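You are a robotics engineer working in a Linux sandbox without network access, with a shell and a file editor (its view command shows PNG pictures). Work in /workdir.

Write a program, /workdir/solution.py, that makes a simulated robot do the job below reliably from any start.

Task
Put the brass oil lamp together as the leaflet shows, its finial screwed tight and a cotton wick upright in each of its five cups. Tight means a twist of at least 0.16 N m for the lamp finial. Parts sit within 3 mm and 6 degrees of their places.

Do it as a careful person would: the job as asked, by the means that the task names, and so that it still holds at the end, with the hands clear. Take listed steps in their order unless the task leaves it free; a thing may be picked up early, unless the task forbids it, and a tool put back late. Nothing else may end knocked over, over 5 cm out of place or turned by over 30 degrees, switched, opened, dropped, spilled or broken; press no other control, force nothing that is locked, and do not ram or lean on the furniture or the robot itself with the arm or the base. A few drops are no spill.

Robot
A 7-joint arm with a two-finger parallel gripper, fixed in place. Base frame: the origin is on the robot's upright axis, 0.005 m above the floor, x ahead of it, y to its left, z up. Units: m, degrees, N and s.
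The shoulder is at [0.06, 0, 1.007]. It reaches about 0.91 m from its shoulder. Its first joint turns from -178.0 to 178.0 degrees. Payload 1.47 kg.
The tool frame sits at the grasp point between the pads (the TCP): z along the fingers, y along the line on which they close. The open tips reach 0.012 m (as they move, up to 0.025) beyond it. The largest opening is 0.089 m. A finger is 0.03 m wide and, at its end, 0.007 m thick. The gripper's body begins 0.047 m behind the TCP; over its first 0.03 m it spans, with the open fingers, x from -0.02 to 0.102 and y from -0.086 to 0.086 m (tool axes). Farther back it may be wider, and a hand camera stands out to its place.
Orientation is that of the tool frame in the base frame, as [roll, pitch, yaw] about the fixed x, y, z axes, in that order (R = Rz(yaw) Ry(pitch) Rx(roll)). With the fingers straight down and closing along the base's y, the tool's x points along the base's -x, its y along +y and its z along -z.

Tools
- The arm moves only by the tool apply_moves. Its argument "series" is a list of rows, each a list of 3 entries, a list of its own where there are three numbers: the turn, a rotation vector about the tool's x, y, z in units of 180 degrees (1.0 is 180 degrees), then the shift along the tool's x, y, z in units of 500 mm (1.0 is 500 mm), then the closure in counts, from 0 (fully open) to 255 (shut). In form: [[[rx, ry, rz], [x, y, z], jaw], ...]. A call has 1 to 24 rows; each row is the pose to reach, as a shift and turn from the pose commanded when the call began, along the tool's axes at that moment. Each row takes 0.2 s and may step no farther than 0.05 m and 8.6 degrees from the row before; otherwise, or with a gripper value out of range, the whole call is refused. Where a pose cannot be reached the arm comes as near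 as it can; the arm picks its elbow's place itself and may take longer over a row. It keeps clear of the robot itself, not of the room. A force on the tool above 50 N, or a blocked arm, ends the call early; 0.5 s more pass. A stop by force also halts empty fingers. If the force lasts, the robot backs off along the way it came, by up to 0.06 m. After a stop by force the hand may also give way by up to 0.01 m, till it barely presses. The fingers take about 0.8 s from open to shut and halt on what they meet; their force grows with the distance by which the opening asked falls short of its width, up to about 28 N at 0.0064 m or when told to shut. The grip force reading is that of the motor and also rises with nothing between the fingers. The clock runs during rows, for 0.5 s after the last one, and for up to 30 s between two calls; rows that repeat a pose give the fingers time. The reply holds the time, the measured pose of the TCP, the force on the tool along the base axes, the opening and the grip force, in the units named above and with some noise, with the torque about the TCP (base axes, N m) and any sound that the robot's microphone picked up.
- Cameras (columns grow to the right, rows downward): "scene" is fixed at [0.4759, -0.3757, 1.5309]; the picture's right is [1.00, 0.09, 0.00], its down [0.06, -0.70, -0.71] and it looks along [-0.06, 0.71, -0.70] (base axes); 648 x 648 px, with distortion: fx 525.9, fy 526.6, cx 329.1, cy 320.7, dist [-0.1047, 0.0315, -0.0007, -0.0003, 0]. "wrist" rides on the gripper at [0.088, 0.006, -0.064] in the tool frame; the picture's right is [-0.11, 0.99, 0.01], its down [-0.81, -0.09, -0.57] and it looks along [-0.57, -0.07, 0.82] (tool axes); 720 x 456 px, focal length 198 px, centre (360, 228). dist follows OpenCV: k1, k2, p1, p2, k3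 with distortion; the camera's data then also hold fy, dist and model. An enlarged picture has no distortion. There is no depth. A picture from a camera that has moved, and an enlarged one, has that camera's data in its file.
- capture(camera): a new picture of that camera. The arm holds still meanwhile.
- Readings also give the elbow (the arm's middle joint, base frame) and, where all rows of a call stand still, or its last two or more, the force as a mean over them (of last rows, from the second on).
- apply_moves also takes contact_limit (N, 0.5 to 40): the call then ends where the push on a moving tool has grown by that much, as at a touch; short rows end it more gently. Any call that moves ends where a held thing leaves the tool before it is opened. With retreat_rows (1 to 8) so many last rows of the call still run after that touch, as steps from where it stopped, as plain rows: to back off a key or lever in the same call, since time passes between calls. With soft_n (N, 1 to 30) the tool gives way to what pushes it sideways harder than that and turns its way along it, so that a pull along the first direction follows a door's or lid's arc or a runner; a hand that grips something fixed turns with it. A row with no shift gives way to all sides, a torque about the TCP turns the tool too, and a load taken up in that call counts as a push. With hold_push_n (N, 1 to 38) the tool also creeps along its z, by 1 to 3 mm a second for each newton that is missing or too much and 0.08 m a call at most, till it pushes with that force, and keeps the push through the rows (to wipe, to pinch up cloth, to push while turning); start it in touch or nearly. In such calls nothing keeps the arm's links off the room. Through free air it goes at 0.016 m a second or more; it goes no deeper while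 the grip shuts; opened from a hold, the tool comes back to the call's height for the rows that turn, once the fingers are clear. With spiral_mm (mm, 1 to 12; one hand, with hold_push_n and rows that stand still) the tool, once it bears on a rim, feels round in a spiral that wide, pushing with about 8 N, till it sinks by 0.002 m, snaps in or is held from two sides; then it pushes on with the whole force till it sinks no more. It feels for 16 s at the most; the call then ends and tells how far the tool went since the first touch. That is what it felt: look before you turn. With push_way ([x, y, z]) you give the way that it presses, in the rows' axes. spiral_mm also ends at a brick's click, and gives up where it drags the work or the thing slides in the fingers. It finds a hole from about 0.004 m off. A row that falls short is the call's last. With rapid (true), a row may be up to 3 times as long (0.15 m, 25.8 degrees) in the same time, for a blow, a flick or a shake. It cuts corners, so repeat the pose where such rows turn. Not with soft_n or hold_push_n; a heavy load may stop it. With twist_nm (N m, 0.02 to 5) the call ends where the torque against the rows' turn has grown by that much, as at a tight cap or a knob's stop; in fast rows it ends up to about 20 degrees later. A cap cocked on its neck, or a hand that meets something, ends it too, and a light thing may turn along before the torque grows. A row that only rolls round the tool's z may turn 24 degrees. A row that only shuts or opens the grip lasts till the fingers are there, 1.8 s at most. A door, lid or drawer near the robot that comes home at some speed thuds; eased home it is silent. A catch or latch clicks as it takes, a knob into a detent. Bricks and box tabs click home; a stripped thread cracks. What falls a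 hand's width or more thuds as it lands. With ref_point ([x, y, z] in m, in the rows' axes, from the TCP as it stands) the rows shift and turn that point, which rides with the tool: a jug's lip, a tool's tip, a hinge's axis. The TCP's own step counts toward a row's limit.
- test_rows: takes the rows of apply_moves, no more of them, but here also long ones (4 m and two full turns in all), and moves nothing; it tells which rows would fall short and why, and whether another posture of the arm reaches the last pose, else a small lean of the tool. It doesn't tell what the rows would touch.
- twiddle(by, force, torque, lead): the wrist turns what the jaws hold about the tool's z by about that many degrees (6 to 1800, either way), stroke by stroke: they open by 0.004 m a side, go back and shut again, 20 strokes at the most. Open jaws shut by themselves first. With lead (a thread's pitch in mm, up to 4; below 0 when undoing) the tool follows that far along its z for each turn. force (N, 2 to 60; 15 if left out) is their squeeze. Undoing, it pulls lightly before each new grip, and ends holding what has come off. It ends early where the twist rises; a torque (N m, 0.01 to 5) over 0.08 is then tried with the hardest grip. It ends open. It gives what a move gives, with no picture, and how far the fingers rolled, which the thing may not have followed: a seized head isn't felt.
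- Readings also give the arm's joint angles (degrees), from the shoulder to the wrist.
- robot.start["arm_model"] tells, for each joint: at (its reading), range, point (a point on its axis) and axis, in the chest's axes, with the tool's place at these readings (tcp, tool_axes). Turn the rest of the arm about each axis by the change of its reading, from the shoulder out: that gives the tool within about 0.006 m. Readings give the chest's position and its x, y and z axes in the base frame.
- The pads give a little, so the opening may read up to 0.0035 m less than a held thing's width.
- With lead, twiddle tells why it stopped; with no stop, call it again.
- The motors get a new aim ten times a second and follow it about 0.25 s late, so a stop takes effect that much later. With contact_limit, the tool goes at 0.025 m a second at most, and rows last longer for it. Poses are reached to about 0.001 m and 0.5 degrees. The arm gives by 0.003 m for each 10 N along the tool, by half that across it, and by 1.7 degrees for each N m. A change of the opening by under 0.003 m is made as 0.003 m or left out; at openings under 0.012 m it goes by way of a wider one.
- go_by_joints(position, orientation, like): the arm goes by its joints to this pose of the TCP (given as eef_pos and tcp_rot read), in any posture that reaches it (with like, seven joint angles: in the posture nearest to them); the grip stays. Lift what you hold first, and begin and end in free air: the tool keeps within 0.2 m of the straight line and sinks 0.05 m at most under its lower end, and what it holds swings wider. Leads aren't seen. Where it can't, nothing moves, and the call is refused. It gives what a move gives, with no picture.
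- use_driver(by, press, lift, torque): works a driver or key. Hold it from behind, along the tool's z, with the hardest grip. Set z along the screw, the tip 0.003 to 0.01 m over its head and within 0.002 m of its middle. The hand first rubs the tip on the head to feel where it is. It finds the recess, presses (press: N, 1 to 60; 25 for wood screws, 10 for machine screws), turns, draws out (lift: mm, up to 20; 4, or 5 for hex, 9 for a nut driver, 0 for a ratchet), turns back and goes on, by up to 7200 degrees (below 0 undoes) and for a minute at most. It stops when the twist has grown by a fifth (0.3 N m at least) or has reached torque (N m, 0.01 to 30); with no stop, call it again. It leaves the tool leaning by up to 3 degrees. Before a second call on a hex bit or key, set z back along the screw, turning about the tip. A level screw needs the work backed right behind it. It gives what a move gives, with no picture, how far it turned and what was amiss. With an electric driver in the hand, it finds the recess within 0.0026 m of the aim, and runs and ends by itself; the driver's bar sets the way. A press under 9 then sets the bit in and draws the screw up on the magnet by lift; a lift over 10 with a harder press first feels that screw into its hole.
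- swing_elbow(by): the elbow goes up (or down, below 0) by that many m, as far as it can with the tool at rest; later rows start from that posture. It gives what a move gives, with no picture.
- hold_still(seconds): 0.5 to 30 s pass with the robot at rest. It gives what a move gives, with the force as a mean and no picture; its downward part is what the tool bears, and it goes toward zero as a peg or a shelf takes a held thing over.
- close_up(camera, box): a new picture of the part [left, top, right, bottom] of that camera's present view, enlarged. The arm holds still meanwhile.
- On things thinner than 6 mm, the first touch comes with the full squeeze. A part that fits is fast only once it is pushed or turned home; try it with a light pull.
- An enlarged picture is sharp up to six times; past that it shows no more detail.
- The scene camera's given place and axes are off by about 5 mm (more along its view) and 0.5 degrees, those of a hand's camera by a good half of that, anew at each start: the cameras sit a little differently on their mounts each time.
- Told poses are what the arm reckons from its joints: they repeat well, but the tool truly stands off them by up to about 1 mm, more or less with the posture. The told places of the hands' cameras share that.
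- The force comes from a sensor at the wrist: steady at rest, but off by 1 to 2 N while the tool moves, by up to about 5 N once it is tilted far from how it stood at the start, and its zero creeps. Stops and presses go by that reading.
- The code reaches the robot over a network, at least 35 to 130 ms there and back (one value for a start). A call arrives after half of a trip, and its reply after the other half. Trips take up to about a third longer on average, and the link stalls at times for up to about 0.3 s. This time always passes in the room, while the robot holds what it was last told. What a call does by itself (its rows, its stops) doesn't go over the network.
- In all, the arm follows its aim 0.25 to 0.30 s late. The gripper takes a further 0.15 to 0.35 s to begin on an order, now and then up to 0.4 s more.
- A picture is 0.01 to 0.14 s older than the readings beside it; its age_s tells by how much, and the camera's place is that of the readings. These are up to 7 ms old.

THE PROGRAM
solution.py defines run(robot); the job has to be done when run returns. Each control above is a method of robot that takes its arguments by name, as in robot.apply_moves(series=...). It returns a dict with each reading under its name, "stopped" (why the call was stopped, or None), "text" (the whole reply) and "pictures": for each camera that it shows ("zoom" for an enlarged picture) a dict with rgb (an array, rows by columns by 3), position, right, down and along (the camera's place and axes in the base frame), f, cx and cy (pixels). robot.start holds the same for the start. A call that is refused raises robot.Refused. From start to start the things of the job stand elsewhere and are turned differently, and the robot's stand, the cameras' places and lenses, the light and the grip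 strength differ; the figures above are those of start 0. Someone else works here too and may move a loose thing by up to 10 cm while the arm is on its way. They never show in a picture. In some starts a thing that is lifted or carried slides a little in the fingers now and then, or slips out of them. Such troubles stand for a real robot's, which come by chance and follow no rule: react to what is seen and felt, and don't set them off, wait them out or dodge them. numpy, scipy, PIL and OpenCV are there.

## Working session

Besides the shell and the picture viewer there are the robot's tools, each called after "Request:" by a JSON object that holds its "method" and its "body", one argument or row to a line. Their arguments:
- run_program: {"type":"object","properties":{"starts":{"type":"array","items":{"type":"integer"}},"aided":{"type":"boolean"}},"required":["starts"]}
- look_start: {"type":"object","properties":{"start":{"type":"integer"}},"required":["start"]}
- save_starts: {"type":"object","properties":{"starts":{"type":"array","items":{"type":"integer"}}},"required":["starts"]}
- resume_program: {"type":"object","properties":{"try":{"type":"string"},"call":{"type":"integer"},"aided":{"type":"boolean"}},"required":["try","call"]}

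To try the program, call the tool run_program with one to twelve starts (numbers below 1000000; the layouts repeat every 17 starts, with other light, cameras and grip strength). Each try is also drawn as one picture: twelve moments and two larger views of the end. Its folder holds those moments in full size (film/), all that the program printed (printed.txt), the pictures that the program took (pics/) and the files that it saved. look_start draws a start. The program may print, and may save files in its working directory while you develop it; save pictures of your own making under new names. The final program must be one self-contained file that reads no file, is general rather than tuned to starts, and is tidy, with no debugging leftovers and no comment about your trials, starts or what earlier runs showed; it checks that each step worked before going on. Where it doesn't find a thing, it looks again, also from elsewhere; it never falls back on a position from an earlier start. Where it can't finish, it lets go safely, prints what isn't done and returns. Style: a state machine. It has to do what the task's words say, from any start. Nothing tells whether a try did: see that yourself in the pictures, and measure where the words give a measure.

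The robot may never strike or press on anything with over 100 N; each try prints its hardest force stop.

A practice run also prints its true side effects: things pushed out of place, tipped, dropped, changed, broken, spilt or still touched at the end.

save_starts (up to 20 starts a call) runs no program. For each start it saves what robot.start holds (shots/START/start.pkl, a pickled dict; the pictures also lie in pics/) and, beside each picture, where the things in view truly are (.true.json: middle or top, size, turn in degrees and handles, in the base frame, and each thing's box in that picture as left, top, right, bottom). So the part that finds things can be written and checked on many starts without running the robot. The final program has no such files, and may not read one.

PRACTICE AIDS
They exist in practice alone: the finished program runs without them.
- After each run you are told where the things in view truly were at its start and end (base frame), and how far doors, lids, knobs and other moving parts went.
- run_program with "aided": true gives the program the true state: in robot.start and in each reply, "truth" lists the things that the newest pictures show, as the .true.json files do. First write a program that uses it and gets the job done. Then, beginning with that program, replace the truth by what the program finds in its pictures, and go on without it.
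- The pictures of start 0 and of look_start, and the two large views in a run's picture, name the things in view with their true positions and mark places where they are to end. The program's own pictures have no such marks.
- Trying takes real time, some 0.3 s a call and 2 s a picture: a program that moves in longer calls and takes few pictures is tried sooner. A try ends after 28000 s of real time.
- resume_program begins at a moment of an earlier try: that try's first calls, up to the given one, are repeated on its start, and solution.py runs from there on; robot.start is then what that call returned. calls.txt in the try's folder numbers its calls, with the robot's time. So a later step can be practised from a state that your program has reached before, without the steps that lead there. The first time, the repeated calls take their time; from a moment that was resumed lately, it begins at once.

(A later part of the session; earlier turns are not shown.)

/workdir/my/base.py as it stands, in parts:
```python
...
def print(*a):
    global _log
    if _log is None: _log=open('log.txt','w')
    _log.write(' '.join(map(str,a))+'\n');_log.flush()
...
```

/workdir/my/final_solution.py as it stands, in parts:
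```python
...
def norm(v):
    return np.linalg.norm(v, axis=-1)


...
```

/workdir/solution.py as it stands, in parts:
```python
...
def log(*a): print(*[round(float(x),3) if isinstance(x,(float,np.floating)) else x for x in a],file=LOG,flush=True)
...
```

Request:
{"method": "run_program", "body": {
  "starts": [132,133,134,135,136,137,138,139,140,141,142,143]
}}

```text
start 132: the program ran to its end; ended at 990 s after 658 calls; force stops 0; side effects: none; picture: runs/047_start132/film.png
truly, at the start (base frame, m): lamp foot middle [0.431, 0.458, 0.863], turned -85.0 degrees; lamp bell middle [0.097, 0.531, 0.771], turned -140.0 degrees; wide lamp collar middle [0.167, 0.592, 0.766], turned -31.0 degrees; lamp vase middle [0.218, 0.484, 0.787], turned 23.0 degrees; narrow lamp collar middle [0.322, 0.647, 0.766], turned -160.0 degrees; lamp neck middle [0.312, 0.757, 0.774], turned 122.0 degrees; lamp oil dish middle [0.66, 0.298, 0.777], turned -6.0 degrees; cotton wick middle [0.484, 0.252, 0.761], turned -165.0 degrees; cotton wick middle [0.582, 0.212, 0.773], turned -139.0 degrees; cotton wick middle [0.456, 0.172, 0.773], turned 179.0 degrees; cotton wick middle [0.692, 0.164, 0.773], turned 77.0 degrees; lamp finial middle [0.25, 0.765, 0.773], turned 50.0 degrees; lamp stem board middle [0.258, 0.608, 0.752], turned -43.0 degrees; lamp wick board middle [0.626, 0.183, 0.752], turned -50.0 degrees
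truly, at the end (base frame, m): lamp foot middle [0.432, 0.458, 0.863], turned -85.0 degrees; lamp bell middle [0.432, 0.459, 0.794], turned 159.0 degrees; wide lamp collar middle [0.432, 0.459, 0.819], turned -61.0 degrees; lamp vase middle [0.432, 0.459, 0.855], turned -4.0 degrees; narrow lamp collar middle [0.432, 0.458, 0.891], turned -165.0 degrees; lamp neck middle [0.432, 0.458, 0.914], turned 87.0 degrees; lamp oil dish middle [0.43, 0.463, 0.948], turned 17.0 degrees; cotton wick middle [0.481, 0.491, 0.958], turned 133.0 degrees; cotton wick middle [0.416, 0.514, 0.958], turned -68.0 degrees; cotton wick middle [0.375, 0.458, 0.958], turned 24.0 degrees; cotton wick middle [0.479, 0.423, 0.958], turned -108.0 degrees; cotton wick middle [0.415, 0.403, 0.958], turned 113.0 degrees; lamp finial middle [0.432, 0.458, 0.993], turned -88.0 degrees
Setback: a part slipped out of the fingers.
The lamp is put together.

start 133: the program ran to its end; ended at 929 s after 623 calls; force stops 0; side effects: none; picture: runs/047_start133/film.png
truly, at the start (base frame, m): lamp foot middle [0.414, -0.064, 0.851], turned 80.0 degrees; lamp bell middle [0.562, 0.333, 0.762], turned 108.0 degrees; wide lamp collar middle [0.322, 0.176, 0.745], turned 163.0 degrees; lamp vase middle [0.512, 0.198, 0.773], turned -162.0 degrees; narrow lamp collar middle [0.465, 0.322, 0.752], turned -165.0 degrees; lamp neck middle [0.397, 0.242, 0.76], turned -97.0 degrees; lamp oil dish middle [0.475, -0.348, 0.763], turned 117.0 degrees; cotton wick middle [0.526, -0.193, 0.748], turned -164.0 degrees; cotton wick middle [0.302, -0.246, 0.76], turned -28.0 degrees; cotton wick middle [0.406, -0.46, 0.76], turned 49.0 degrees; cotton wick middle [0.305, -0.355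, 0.76], turned -52.0 degrees; cotton wick middle [0.33, -0.457, 0.76], turned -125.0 degrees; lamp finial middle [0.661, 0.285, 0.745], turned 48.0 degrees; lamp wick board middle [0.428, -0.365, 0.739], turned -90.0 degrees; oil lamp leaflet middle [0.779, -0.028, 0.862], turned -109.0 degrees
truly, at the end (base frame, m): lamp foot middle [0.414, -0.064, 0.851], turned 80.0 degrees; lamp bell middle [0.414, -0.064, 0.782], turned 50.0 degrees; wide lamp collar middle [0.413, -0.064, 0.807], turned 140.0 degrees; lamp vase middle [0.413, -0.064, 0.843], turned 168.0 degrees; narrow lamp collar middle [0.414, -0.064, 0.879], turned 129.0 degrees; lamp neck middle [0.414, -0.064, 0.902], turned -169.0 degrees; lamp oil dish middle [0.408, -0.066, 0.936], turned 108.0 degrees; cotton wick middle [0.379, -0.017, 0.947], turned -164.0 degrees; cotton wick middle [0.469, -0.082, 0.947], turned 7.0 degrees; cotton wick middle [0.448, -0.017, 0.947], turned 140.0 degrees; cotton wick middle [0.413, -0.123, 0.947], turned -62.0 degrees; cotton wick middle [0.357, -0.082, 0.947], turned -72.0 degrees; lamp finial middle [0.414, -0.064, 0.981], turned -104.0 degrees; lamp stem board middle [0.486, 0.212, 0.739], turned -91.0 degrees
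The lamp is put together.

start 134: the program ran to its end; ended at 927 s after 618 calls; force stops 0; side effects: none; picture: runs/047_start134/film.png
truly, at the start (base frame, m): lamp foot middle [0.425, 0.041, 0.843], turned 113.0 degrees; lamp bell middle [0.446, 0.256, 0.762], turned -5.0 degrees; wide lamp collar middle [0.269, 0.238, 0.745], turned -36.0 degrees; lamp vase middle [0.548, 0.268, 0.772], turned 108.0 degrees; narrow lamp collar middle [0.427, 0.425, 0.753], turned 132.0 degrees; lamp neck middle [0.424, 0.336, 0.76], turned 6.0 degrees; lamp oil dish middle [0.592, -0.187, 0.763], turned -15.0 degrees; cotton wick middle [0.459, -0.098, 0.76], turned 110.0 degrees; cotton wick middle [0.279, -0.116, 0.748], turned -124.0 degrees; cotton wick middle [0.375, -0.266, 0.76], turned -43.0 degrees; cotton wick middle [0.329, -0.154, 0.76], turned 109.0 degrees; cotton wick middle [0.504, -0.274, 0.76], turned 13.0 degrees; lamp finial middle [0.261, 0.379, 0.751], turned 138.0 degrees; lamp wick board middle [0.456, -0.202, 0.74], turned -86.0 degrees
truly, at the end (base frame, m): lamp foot middle [0.425, 0.041, 0.843], turned 113.0 degrees; lamp bell middle [0.426, 0.041, 0.779], turned -106.0 degrees; wide lamp collar middle [0.426, 0.04, 0.802], turned -41.0 degrees; lamp vase middle [0.426, 0.04, 0.836], turned 78.0 degrees; narrow lamp collar middle [0.425, 0.041, 0.869], turned 96.0 degrees; lamp neck middle [0.425, 0.04, 0.891], turned -24.0 degrees; lamp oil dish middle [0.421, 0.043, 0.922], turned 60.0 degrees; cotton wick middle [0.448, -0.01, 0.932], turned 86.0 degrees; cotton wick middle [0.386, 0.003, 0.932], turned 175.0 degrees; cotton wick middle [0.379, 0.067, 0.932], turned -19.0 degrees; cotton wick middle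 [0.437, 0.094, 0.932], turned -159.0 degrees; cotton wick middle [0.48, 0.046, 0.932], turned 50.0 degrees; lamp finial middle [0.425, 0.041, 0.965], turned -76.0 degrees; lamp stem board middle [0.423, 0.336, 0.74], turned -82.0 degrees; oil lamp leaflet middle [0.709, 0.141, 0.861], turned -85.0 degrees
The lamp is put together.

start 135: the program ran to its end; ended at 956 s after 621 calls; force stops 0; side effects: none; picture: runs/047_start135/film.png
truly, at the start (base frame, m): lamp foot middle [0.42, 0.361, 0.837], turned -92.0 degrees; lamp bell middle [0.229, 0.629, 0.759], turned -85.0 degrees; wide lamp collar middle [0.263, 0.732, 0.75], turned 42.0 degrees; lamp vase middle [0.074, 0.505, 0.768], turned 170.0 degrees; narrow lamp collar middle [0.095, 0.59, 0.75], turned 50.0 degrees; lamp neck middle [0.165, 0.433, 0.757], turned 156.0 degrees; lamp oil dish middle [0.672, 0.279, 0.76], turned 137.0 degrees; cotton wick middle [0.53, 0.264, 0.756], turned 118.0 degrees; cotton wick middle [0.613, 0.038, 0.756], turned -133.0 degrees; cotton wick middle [0.662, 0.085, 0.756], turned 39.0 degrees; cotton wick middle [0.487, 0.207, 0.756], turned 119.0 degrees; cotton wick middle [0.748, 0.196, 0.756], turned -55.0 degrees; lamp finial middle [0.251, 0.423, 0.749], turned -44.0 degrees; lamp wick board middle [0.653, 0.218, 0.737], turned -45.0 degrees
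truly, at the end (base frame, m): lamp foot middle [0.42, 0.36, 0.837], turned -92.0 degrees; lamp bell middle [0.42, 0.36, 0.774], turned -79.0 degrees; wide lamp collar middle [0.42, 0.36, 0.797], turned 59.0 degrees; lamp vase middle [0.42, 0.36, 0.83], turned 116.0 degrees; narrow lamp collar middle [0.42, 0.361, 0.862], turned 4.0 degrees; lamp neck middle [0.42, 0.36, 0.883], turned 126.0 degrees; lamp oil dish middle [0.418, 0.355, 0.914], turned 156.0 degrees; cotton wick middle [0.46, 0.324, 0.924], turned 118.0 degrees; cotton wick middle [0.466, 0.386, 0.924], turned -134.0 degrees; cotton wick middle [0.368, 0.365, 0.924], turned 27.0 degrees; cotton wick middle [0.399, 0.312, 0.924], turned 162.0 degrees; cotton wick middle [0.408, 0.411, 0.924], turned -1.0 degrees; lamp finial middle [0.42, 0.36, 0.955], turned 167.0 degrees; lamp wick board middle [0.653, 0.218, 0.737], turned -45.0 degrees
The lamp is put together.

start 136: the program ran to its end; ended at 956 s after 626 calls; force stops 0; side effects: none; picture: runs/047_start136/film.png
truly, at the start (base frame, m): lamp foot middle [0.334, 0.377, 0.858], turned 128.0 degrees; lamp bell middle [0.202, 0.754, 0.764], turned 105.0 degrees; wide lamp collar middle [0.038, 0.526, 0.754], turned 144.0 degrees; lamp vase middle [0.215, 0.605, 0.776], turned -37.0 degrees; narrow lamp collar middle [0.121, 0.606, 0.754], turned 122.0 degrees; lamp neck middle [0.088, 0.68, 0.762], turned 131.0 degrees; lamp oil dish middle [0.701, 0.243, 0.765], turned -22.0 degrees; cotton wick middle [0.459, 0.191, 0.762], turned 155.0 degrees; cotton wick middle [0.356, 0.177, 0.75], turned -58.0 degrees; cotton wick middle [0.599, 0.097, 0.762], turned 81.0 degrees; cotton wick middle [0.489, 0.029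, 0.75], turned 115.0 degrees; cotton wick middle [0.494, 0.08, 0.762], turned 155.0 degrees; lamp finial middle [0.145, 0.439, 0.755], turned -76.0 degrees; lamp wick board middle [0.569, 0.173, 0.74], turned -43.0 degrees
truly, at the end (base frame, m): lamp foot middle [0.334, 0.377, 0.858], turned 128.0 degrees; lamp bell middle [0.334, 0.377, 0.785], turned 123.0 degrees; wide lamp collar middle [0.334, 0.377, 0.812], turned 72.0 degrees; lamp vase middle [0.334, 0.377, 0.85], turned -61.0 degrees; narrow lamp collar middle [0.335, 0.376, 0.887], turned 80.0 degrees; lamp neck middle [0.334, 0.376, 0.912], turned 91.0 degrees; lamp oil dish middle [0.333, 0.382, 0.947], turned 16.0 degrees; cotton wick middle [0.313, 0.319, 0.958], turned -180.0 degrees; cotton wick middle [0.384, 0.338, 0.958], turned -64.0 degrees; cotton wick middle [0.385, 0.411, 0.958], turned 123.0 degrees; cotton wick middle [0.273, 0.378, 0.958], turned -136.0 degrees; cotton wick middle [0.317, 0.435, 0.958], turned -128.0 degrees; lamp finial middle [0.334, 0.377, 0.995], turned -30.0 degrees; lamp stem board middle [0.141, 0.59, 0.74], turned -57.0 degrees
The lamp is put together.

start 137: the program ran to its end; ended at 948 s after 630 calls; force stops 0; side effects: none; picture: runs/047_start137/film.png
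truly, at the start (base frame, m): lamp foot middle [0.346, 0.354, 0.853], turned 43.0 degrees; lamp bell middle [0.156, 0.659, 0.766], turned 75.0 degrees; wide lamp collar middle [0.107, 0.401, 0.756], turned -131.0 degrees; lamp vase middle [0.23, 0.555, 0.777], turned 11.0 degrees; narrow lamp collar middle [0.153, 0.543, 0.756], turned -178.0 degrees; lamp neck middle [0.171, 0.418, 0.764], turned -47.0 degrees; lamp oil dish middle [0.605, 0.266, 0.767], turned -10.0 degrees; cotton wick middle [0.494, 0.298, 0.763], turned 100.0 degrees; cotton wick middle [0.496, 0.091, 0.763], turned 82.0 degrees; cotton wick middle [0.563, 0.129, 0.763], turned 35.0 degrees; cotton wick middle [0.444, 0.153, 0.763], turned -91.0 degrees; cotton wick middle [0.547, 0.168, 0.763], turned -95.0 degrees; lamp finial middle [0.009, 0.585, 0.763], turned 126.0 degrees; lamp wick board middle [0.561, 0.204, 0.742], turned -38.0 degrees; oil lamp leaflet middle [0.499, 0.645, 0.866], turned -44.0 degrees
truly, at the end (base frame, m): lamp foot middle [0.346, 0.354, 0.853], turned 43.0 degrees; lamp bell middle [0.346, 0.354, 0.784], turned 100.0 degrees; wide lamp collar middle [0.347, 0.354, 0.809], turned -173.0 degrees; lamp vase middle [0.346, 0.354, 0.845], turned -12.0 degrees; narrow lamp collar middle [0.346, 0.354, 0.881], turned 152.0 degrees; lamp neck middle [0.346, 0.354, 0.904], turned -40.0 degrees; lamp oil dish middle [0.345, 0.36, 0.938], turned 12.0 degrees; cotton wick middle [0.289, 0.36, 0.949], turned 95.0 degrees; cotton wick middle [0.397, 0.384, 0.949], turned 120.0 degrees; cotton wick middle [0.391, 0.315, 0.949], turned 63.0 degrees; cotton wick middle [0.334, 0.412, 0.949], turned -30.0 degrees; cotton wick middle [0.323, 0.302, 0.949], turned -66.0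 degrees; lamp finial middle [0.346, 0.354, 0.984], turned 112.0 degrees; lamp stem board middle [0.157, 0.575, 0.742], turned -46.0 degrees
The lamp is put together.

start 138: the program ran to its end; ended at 977 s after 665 calls; force stops 0; side effects: none; picture: runs/047_start138/film.png
truly, at the start (base frame, m): lamp foot middle [0.491, 0.051, 0.847], turned -136.0 degrees; lamp bell middle [0.579, 0.328, 0.769], turned -169.0 degrees; wide lamp collar middle [0.305, 0.263, 0.761], turned -169.0 degrees; lamp vase middle [0.365, 0.221, 0.779], turned -171.0 degrees; narrow lamp collar middle [0.27, 0.347, 0.749], turned -174.0 degrees; lamp neck middle [0.524, 0.419, 0.768], turned -13.0 degrees; lamp oil dish middle [0.531, -0.175, 0.77], turned -4.0 degrees; cotton wick middle [0.359, -0.085, 0.755], turned -46.0 degrees; cotton wick middle [0.343, -0.229, 0.767], turned -44.0 degrees; cotton wick middle [0.444, -0.283, 0.767], turned 168.0 degrees; cotton wick middle [0.302, -0.107, 0.748], turned -166.0 degrees; cotton wick middle [0.517, -0.286, 0.767], turned 30.0 degrees; lamp finial middle [0.404, 0.398, 0.767], turned -133.0 degrees; lamp wick board middle [0.471, -0.222, 0.748], turned -81.0 degrees; oil lamp leaflet middle [0.751, 0.018, 0.869], turned -92.0 degrees
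truly, at the end (base frame, m): lamp foot middle [0.492, 0.051, 0.847], turned -136.0 degrees; lamp bell middle [0.492, 0.051, 0.785], turned -121.0 degrees; wide lamp collar middle [0.492, 0.052, 0.808], turned 143.0 degrees; lamp vase middle [0.492, 0.051, 0.84], turned 159.0 degrees; narrow lamp collar middle [0.492, 0.051, 0.873], turned 132.0 degrees; lamp neck middle [0.492, 0.051, 0.894], turned -25.0 degrees; lamp oil dish middle [0.487, 0.053, 0.924], turned 72.0 degrees; cotton wick middle [0.461, 0.009, 0.934], turned -82.0 degrees; cotton wick middle [0.442, 0.068, 0.934], turned -3.0 degrees; cotton wick middle [0.542, 0.067, 0.934], turned -146.0 degrees; cotton wick middle [0.492, 0.104, 0.934], turned -87.0 degrees; cotton wick middle [0.523, 0.009, 0.934], turned 18.0 degrees; lamp finial middle [0.492, 0.051, 0.965], turned 152.0 degrees; lamp stem board middle [0.443, 0.304, 0.748], turned -89.0 degrees
The lamp is put together.

start 139: the program ran to its end; ended at 1025 s after 692 calls; force stops 0; side effects: none; picture: runs/047_start139/film.png
truly, at the start (base frame, m): lamp foot middle [0.335, 0.369, 0.854], turned 31.0 degrees; lamp bell middle [0.173, 0.618, 0.776], turned 174.0 degrees; wide lamp collar middle [0.161, 0.466, 0.767], turned -127.0 degrees; lamp vase middle [0.333, 0.679, 0.765], turned 148.0 degrees; narrow lamp collar middle [0.192, 0.724, 0.767], turned -69.0 degrees; lamp neck middle [0.076, 0.611, 0.774], turned -77.0 degrees; lamp oil dish middle [0.567, 0.191, 0.777], turned -1.0 degrees; cotton wick middle [0.429, 0.272, 0.761], turned 44.0 degrees; cotton wick middle [0.418, 0.023, 0.774], turned -27.0 degrees; cotton wick middle [0.5, -0.007, 0.774], turned -42.0 degrees; cotton wick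 middle [0.315, 0.121, 0.761], turned 19.0 degrees; cotton wick middle [0.425, 0.102, 0.774], turned -147.0 degrees; lamp finial middle [0.045, 0.478, 0.774], turned 150.0 degrees; lamp wick board middle [0.508, 0.14, 0.754], turned -56.0 degrees
truly, at the end (base frame, m): lamp foot middle [0.335, 0.369, 0.854], turned 31.0 degrees; lamp bell middle [0.335, 0.369, 0.792], turned -173.0 degrees; wide lamp collar middle [0.335, 0.369, 0.815], turned -133.0 degrees; lamp vase middle [0.335, 0.369, 0.847], turned -159.0 degrees; narrow lamp collar middle [0.334, 0.369, 0.88], turned -111.0 degrees; lamp neck middle [0.335, 0.369, 0.901], turned -96.0 degrees; lamp oil dish middle [0.332, 0.374, 0.932], turned 30.0 degrees; cotton wick middle [0.383, 0.348, 0.942], turned 55.0 degrees; cotton wick middle [0.284, 0.359, 0.942], turned -10.0 degrees; cotton wick middle [0.372, 0.409, 0.942], turned 5.0 degrees; cotton wick middle [0.309, 0.416, 0.942], turned 108.0 degrees; cotton wick middle [0.33, 0.317, 0.942], turned -96.0 degrees; lamp finial middle [0.335, 0.369, 0.973], turned 7.0 degrees; lamp stem board middle [0.151, 0.545, 0.754], turned -54.0 degrees
The lamp is put together.

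start 140: the program ran to its end; ended at 1050 s after 705 calls; force stops 0; side effects: none; picture: runs/047_start140/film.png
truly, at the start (base frame, m): lamp foot middle [0.458, 0.007, 0.843], turned 64.0 degrees; lamp bell middle [0.495, 0.418, 0.764], turned 64.0 degrees; wide lamp collar middle [0.464, 0.262, 0.755], turned 121.0 degrees; lamp vase middle [0.401, 0.364, 0.774], turned 96.0 degrees; narrow lamp collar middle [0.617, 0.356, 0.755], turned 60.0 degrees; lamp neck middle [0.391, 0.423, 0.762], turned 35.0 degrees; lamp oil dish middle [0.475, -0.186, 0.765], turned 177.0 degrees; cotton wick middle [0.444, -0.11, 0.762], turned -39.0 degrees; cotton wick middle [0.247, -0.091, 0.743], turned 84.0 degrees; cotton wick middle [0.335, -0.277, 0.762], turned 17.0 degrees; cotton wick middle [0.284, -0.16, 0.762], turned 160.0 degrees; cotton wick middle [0.372, -0.255, 0.762], turned 151.0 degrees; lamp finial middle [0.309, 0.273, 0.762], turned -145.0 degrees; lamp wick board middle [0.409, -0.219, 0.742], turned -96.0 degrees
truly, at the end (base frame, m): lamp foot middle [0.458, 0.007, 0.843], turned 64.0 degrees; lamp bell middle [0.459, 0.007, 0.78], turned -38.0 degrees; wide lamp collar middle [0.458, 0.008, 0.803], turned 108.0 degrees; lamp vase middle [0.459, 0.007, 0.836], turned 42.0 degrees; narrow lamp collar middle [0.459, 0.007, 0.869], turned 24.0 degrees; lamp neck middle [0.458, 0.007, 0.89], turned -13.0 degrees; lamp oil dish middle [0.456, 0.003, 0.921], turned 151.0 degrees; cotton wick middle [0.453, 0.06, 0.931], turned -32.0 degrees; cotton wick middle [0.507, 0.03, 0.931], turned -123.0 degrees; cotton wick middle [0.407, 0.019, 0.931], turned 73.0 degrees; cotton wick middle [0.495, -0.032, 0.931],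 turned 117.0 degrees; cotton wick middle [0.434, -0.038, 0.931], turned -156.0 degrees; lamp finial middle [0.458, 0.007, 0.963], turned -119.0 degrees; lamp wick board middle [0.409, -0.219, 0.742], turned -96.0 degrees
The lamp is put together.

start 141: the program ran to its end; ended at 1045 s after 701 calls; force stops 0; side effects: none; picture: runs/047_start141/film.png
truly, at the start (base frame, m): lamp foot middle [0.298, 0.388, 0.858], turned -131.0 degrees; lamp bell middle [0.205, 0.685, 0.772], turned 83.0 degrees; wide lamp collar middle [0.02, 0.624, 0.762], turned 107.0 degrees; lamp vase middle [0.135, 0.769, 0.783], turned 100.0 degrees; narrow lamp collar middle [0.001, 0.562, 0.759], turned -151.0 degrees; lamp neck middle [0.17, 0.583, 0.77], turned 2.0 degrees; lamp oil dish middle [0.601, 0.277, 0.773], turned 8.0 degrees; cotton wick middle [0.458, 0.215, 0.77], turned 8.0 degrees; cotton wick middle [0.578, 0.055, 0.77], turned 31.0 degrees; cotton wick middle [0.615, 0.06, 0.77], turned 153.0 degrees; cotton wick middle [0.536, 0.194, 0.77], turned 161.0 degrees; cotton wick middle [0.575, 0.147, 0.77], turned -166.0 degrees; lamp finial middle [0.376, 0.638, 0.754], turned 78.0 degrees; lamp wick board middle [0.576, 0.212, 0.749], turned -32.0 degrees
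truly, at the end (base frame, m): lamp foot middle [0.299, 0.387, 0.858], turned -131.0 degrees; lamp bell middle [0.298, 0.388, 0.79], turned 95.0 degrees; wide lamp collar middle [0.298, 0.387, 0.815], turned 53.0 degrees; lamp vase middle [0.298, 0.387, 0.85], turned 117.0 degrees; narrow lamp collar middle [0.299, 0.387, 0.886], turned 167.0 degrees; lamp neck middle [0.299, 0.387, 0.909], turned 2.0 degrees; lamp oil dish middle [0.295, 0.391, 0.942], turned 52.0 degrees; cotton wick middle [0.251, 0.356, 0.953], turned 27.0 degrees; cotton wick middle [0.357, 0.386, 0.953], turned 42.0 degrees; cotton wick middle [0.319, 0.442, 0.953], turned -174.0 degrees; cotton wick middle [0.314, 0.333, 0.953], turned -92.0 degrees; cotton wick middle [0.253, 0.424, 0.953], turned -45.0 degrees; lamp finial middle [0.299, 0.387, 0.986], turned 40.0 degrees; lamp wick board middle [0.576, 0.212, 0.749], turned -32.0 degrees
Setback: the finial isn't where it was.
The lamp is put together.

start 142: the program ran to its end; ended at 1050 s after 743 calls; force stops 0; side effects: none; picture: runs/047_start142/film.png
truly, at the start (base frame, m): lamp foot middle [0.392, 0.37, 0.853], turned 55.0 degrees; lamp bell middle [0.21, 0.661, 0.765], turned 21.0 degrees; wide lamp collar middle [0.319, 0.496, 0.755], turned -96.0 degrees; lamp vase middle [0.161, 0.565, 0.775], turned -103.0 degrees; narrow lamp collar middle [0.235, 0.58, 0.755], turned -88.0 degrees; lamp neck middle [0.21, 0.443, 0.762], turned 2.0 degrees; lamp oil dish middle [0.708, 0.224, 0.766], turned -163.0 degrees; cotton wick middle [0.618, 0.367, 0.75], turned 67.0 degrees; cotton wick middle [0.529, 0.096, 0.762], turned 148.0 degrees; cotton wick middle [0.65, 0.049, 0.762], turned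 -12.0 degrees; cotton wick middle [0.442, 0.177, 0.75], turned 25.0 degrees; cotton wick middle [0.751, 0.109, 0.762], turned -115.0 degrees; lamp finial middle [0.074, 0.573, 0.746], turned -111.0 degrees; lamp wick board middle [0.657, 0.171, 0.741], turned -41.0 degrees
truly, at the end (base frame, m): lamp foot middle [0.392, 0.37, 0.853], turned 55.0 degrees; lamp bell middle [0.393, 0.369, 0.784], turned 9.0 degrees; wide lamp collar middle [0.392, 0.37, 0.809], turned -115.0 degrees; lamp vase middle [0.392, 0.369, 0.846], turned -133.0 degrees; narrow lamp collar middle [0.393, 0.37, 0.882], turned -112.0 degrees; lamp neck middle [0.392, 0.37, 0.906], turned -40.0 degrees; lamp oil dish middle [0.397, 0.373, 0.94], turned -66.0 degrees; cotton wick middle [0.335, 0.383, 0.951], turned 82.0 degrees; cotton wick middle [0.387, 0.43, 0.951], turned -153.0 degrees; cotton wick middle [0.448, 0.395, 0.951], turned 31.0 degrees; cotton wick middle [0.433, 0.325, 0.951], turned -28.0 degrees; cotton wick middle [0.363, 0.319, 0.951], turned -80.0 degrees; lamp finial middle [0.392, 0.37, 0.986], turned 17.0 degrees; lamp stem board middle [0.262, 0.572, 0.741], turned -38.0 degrees
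Setback: the fingers missed the wick.
The lamp is put together.

start 143: the program ran to its end; ended at 908 s after 603 calls; force stops 0; side effects: none; picture: runs/047_start143/film.png
truly, at the start (base frame, m): lamp foot middle [0.505, 0.019, 0.85], turned -109.0 degrees; lamp bell middle [0.616, 0.176, 0.763], turned -7.0 degrees; wide lamp collar middle [0.329, 0.308, 0.759], turned 112.0 degrees; lamp vase middle [0.534, 0.291, 0.779], turned -162.0 degrees; narrow lamp collar middle [0.468, 0.291, 0.759], turned -135.0 degrees; lamp neck middle [0.402, 0.233, 0.767], turned -149.0 degrees; lamp oil dish middle [0.533, -0.25, 0.769], turned 120.0 degrees; cotton wick middle [0.588, -0.1, 0.754], turned -177.0 degrees; cotton wick middle [0.322, -0.322, 0.746], turned -77.0 degrees; cotton wick middle [0.558, -0.359, 0.766], turned 133.0 degrees; cotton wick middle [0.332, -0.216, 0.766], turned 98.0 degrees; cotton wick middle [0.488, -0.391, 0.766], turned 128.0 degrees; lamp finial middle [0.368, 0.402, 0.766], turned -103.0 degrees; lamp wick board middle [0.493, -0.293, 0.746], turned -78.0 degrees
truly, at the end (base frame, m): lamp foot middle [0.505, 0.019, 0.85], turned -109.0 degrees; lamp bell middle [0.505, 0.019, 0.785], turned -26.0 degrees; wide lamp collar middle [0.505, 0.02, 0.809], turned 65.0 degrees; lamp vase middle [0.505, 0.019, 0.843], turned 169.0 degrees; narrow lamp collar middle [0.504, 0.019, 0.877], turned -168.0 degrees; lamp neck middle [0.505, 0.019, 0.898], turned 166.0 degrees; lamp oil dish middle [0.5, 0.019, 0.93], turned 94.0 degrees; cotton wick middle [0.552, -0.009, 0.941], turned -140.0 degrees; cotton wick middle [0.546, 0.054, 0.941], turned -63.0 degrees; cotton wick middle [0.484, 0.07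, 0.941], turned 101.0 degrees; cotton wick middle [0.451, 0.016, 0.941], turned 147.0 degrees; cotton wick middle [0.491, -0.035, 0.941], turned 72.0 degrees; lamp finial middle [0.505, 0.019, 0.973], turned 49.0 degrees; lamp stem board middle [0.476, 0.32, 0.746], turned -92.0 degrees; oil lamp leaflet middle [0.768, 0.088, 0.864], turned -90.0 degrees
The lamp is put together.
```

```bash
cd /workdir; cp -r src src_047; python3 - <<'E'
import glob,re,numpy as np
for f in sorted(glob.glob('runs/047*/log.txt')):
    s=open(f).read();last=s[s.rindex(' lamp foot@'):]
    c=re.findall(r"confirm \('(....)', ([\d.]+), array\(\[(.*?)\]\), (\d+)",last)
    off=[np.linalg.norm([float(x) for x in k[2].split(',')]) for k in c]
    print(f[14:17],len(c),'max tilt',max(int(k[3]) for k in c),'max off %.1f'%max(off),'torque',s.count('rose to the torque')>0,'perches',len(re.findall(' perch ',s)))
E
python3 my/final.py; cp my/final_solution.py solution.py; grep -n -i -E "TRACE|open\(|pickle|truth|start [0-9]|trial|debug" solution.py; python3 -c "import solution; print(solution.run)"; md5sum solution.py
```

```text
132 7 max tilt 1 max off 1.5 torque True perches 7
133 7 max tilt 1 max off 0.7 torque True perches 7
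134 7 max tilt 1 max off 1.4 torque True perches 7
135 7 max tilt 1 max off 1.0 torque True perches 9
136 7 max tilt 1 max off 1.6 torque True perches 7
137 7 max tilt 1 max off 1.4 torque True perches 7
138 7 max tilt 1 max off 0.5 torque True perches 7
139 7 max tilt 1 max off 1.6 torque True perches 7
140 7 max tilt 2 max off 1.2 torque True perches 7
141 7 max tilt 1 max off 1.3 torque True perches 7
142 7 max tilt 1 max off 1.7 torque True perches 7
143 7 max tilt 1 max off 0.9 torque True perches 7
unused __matmul__ 89
2263 lines
<function run at 0x7fecb19aafc0>
b79701bab7b6285189ff9a14df140e77  solution.py
```

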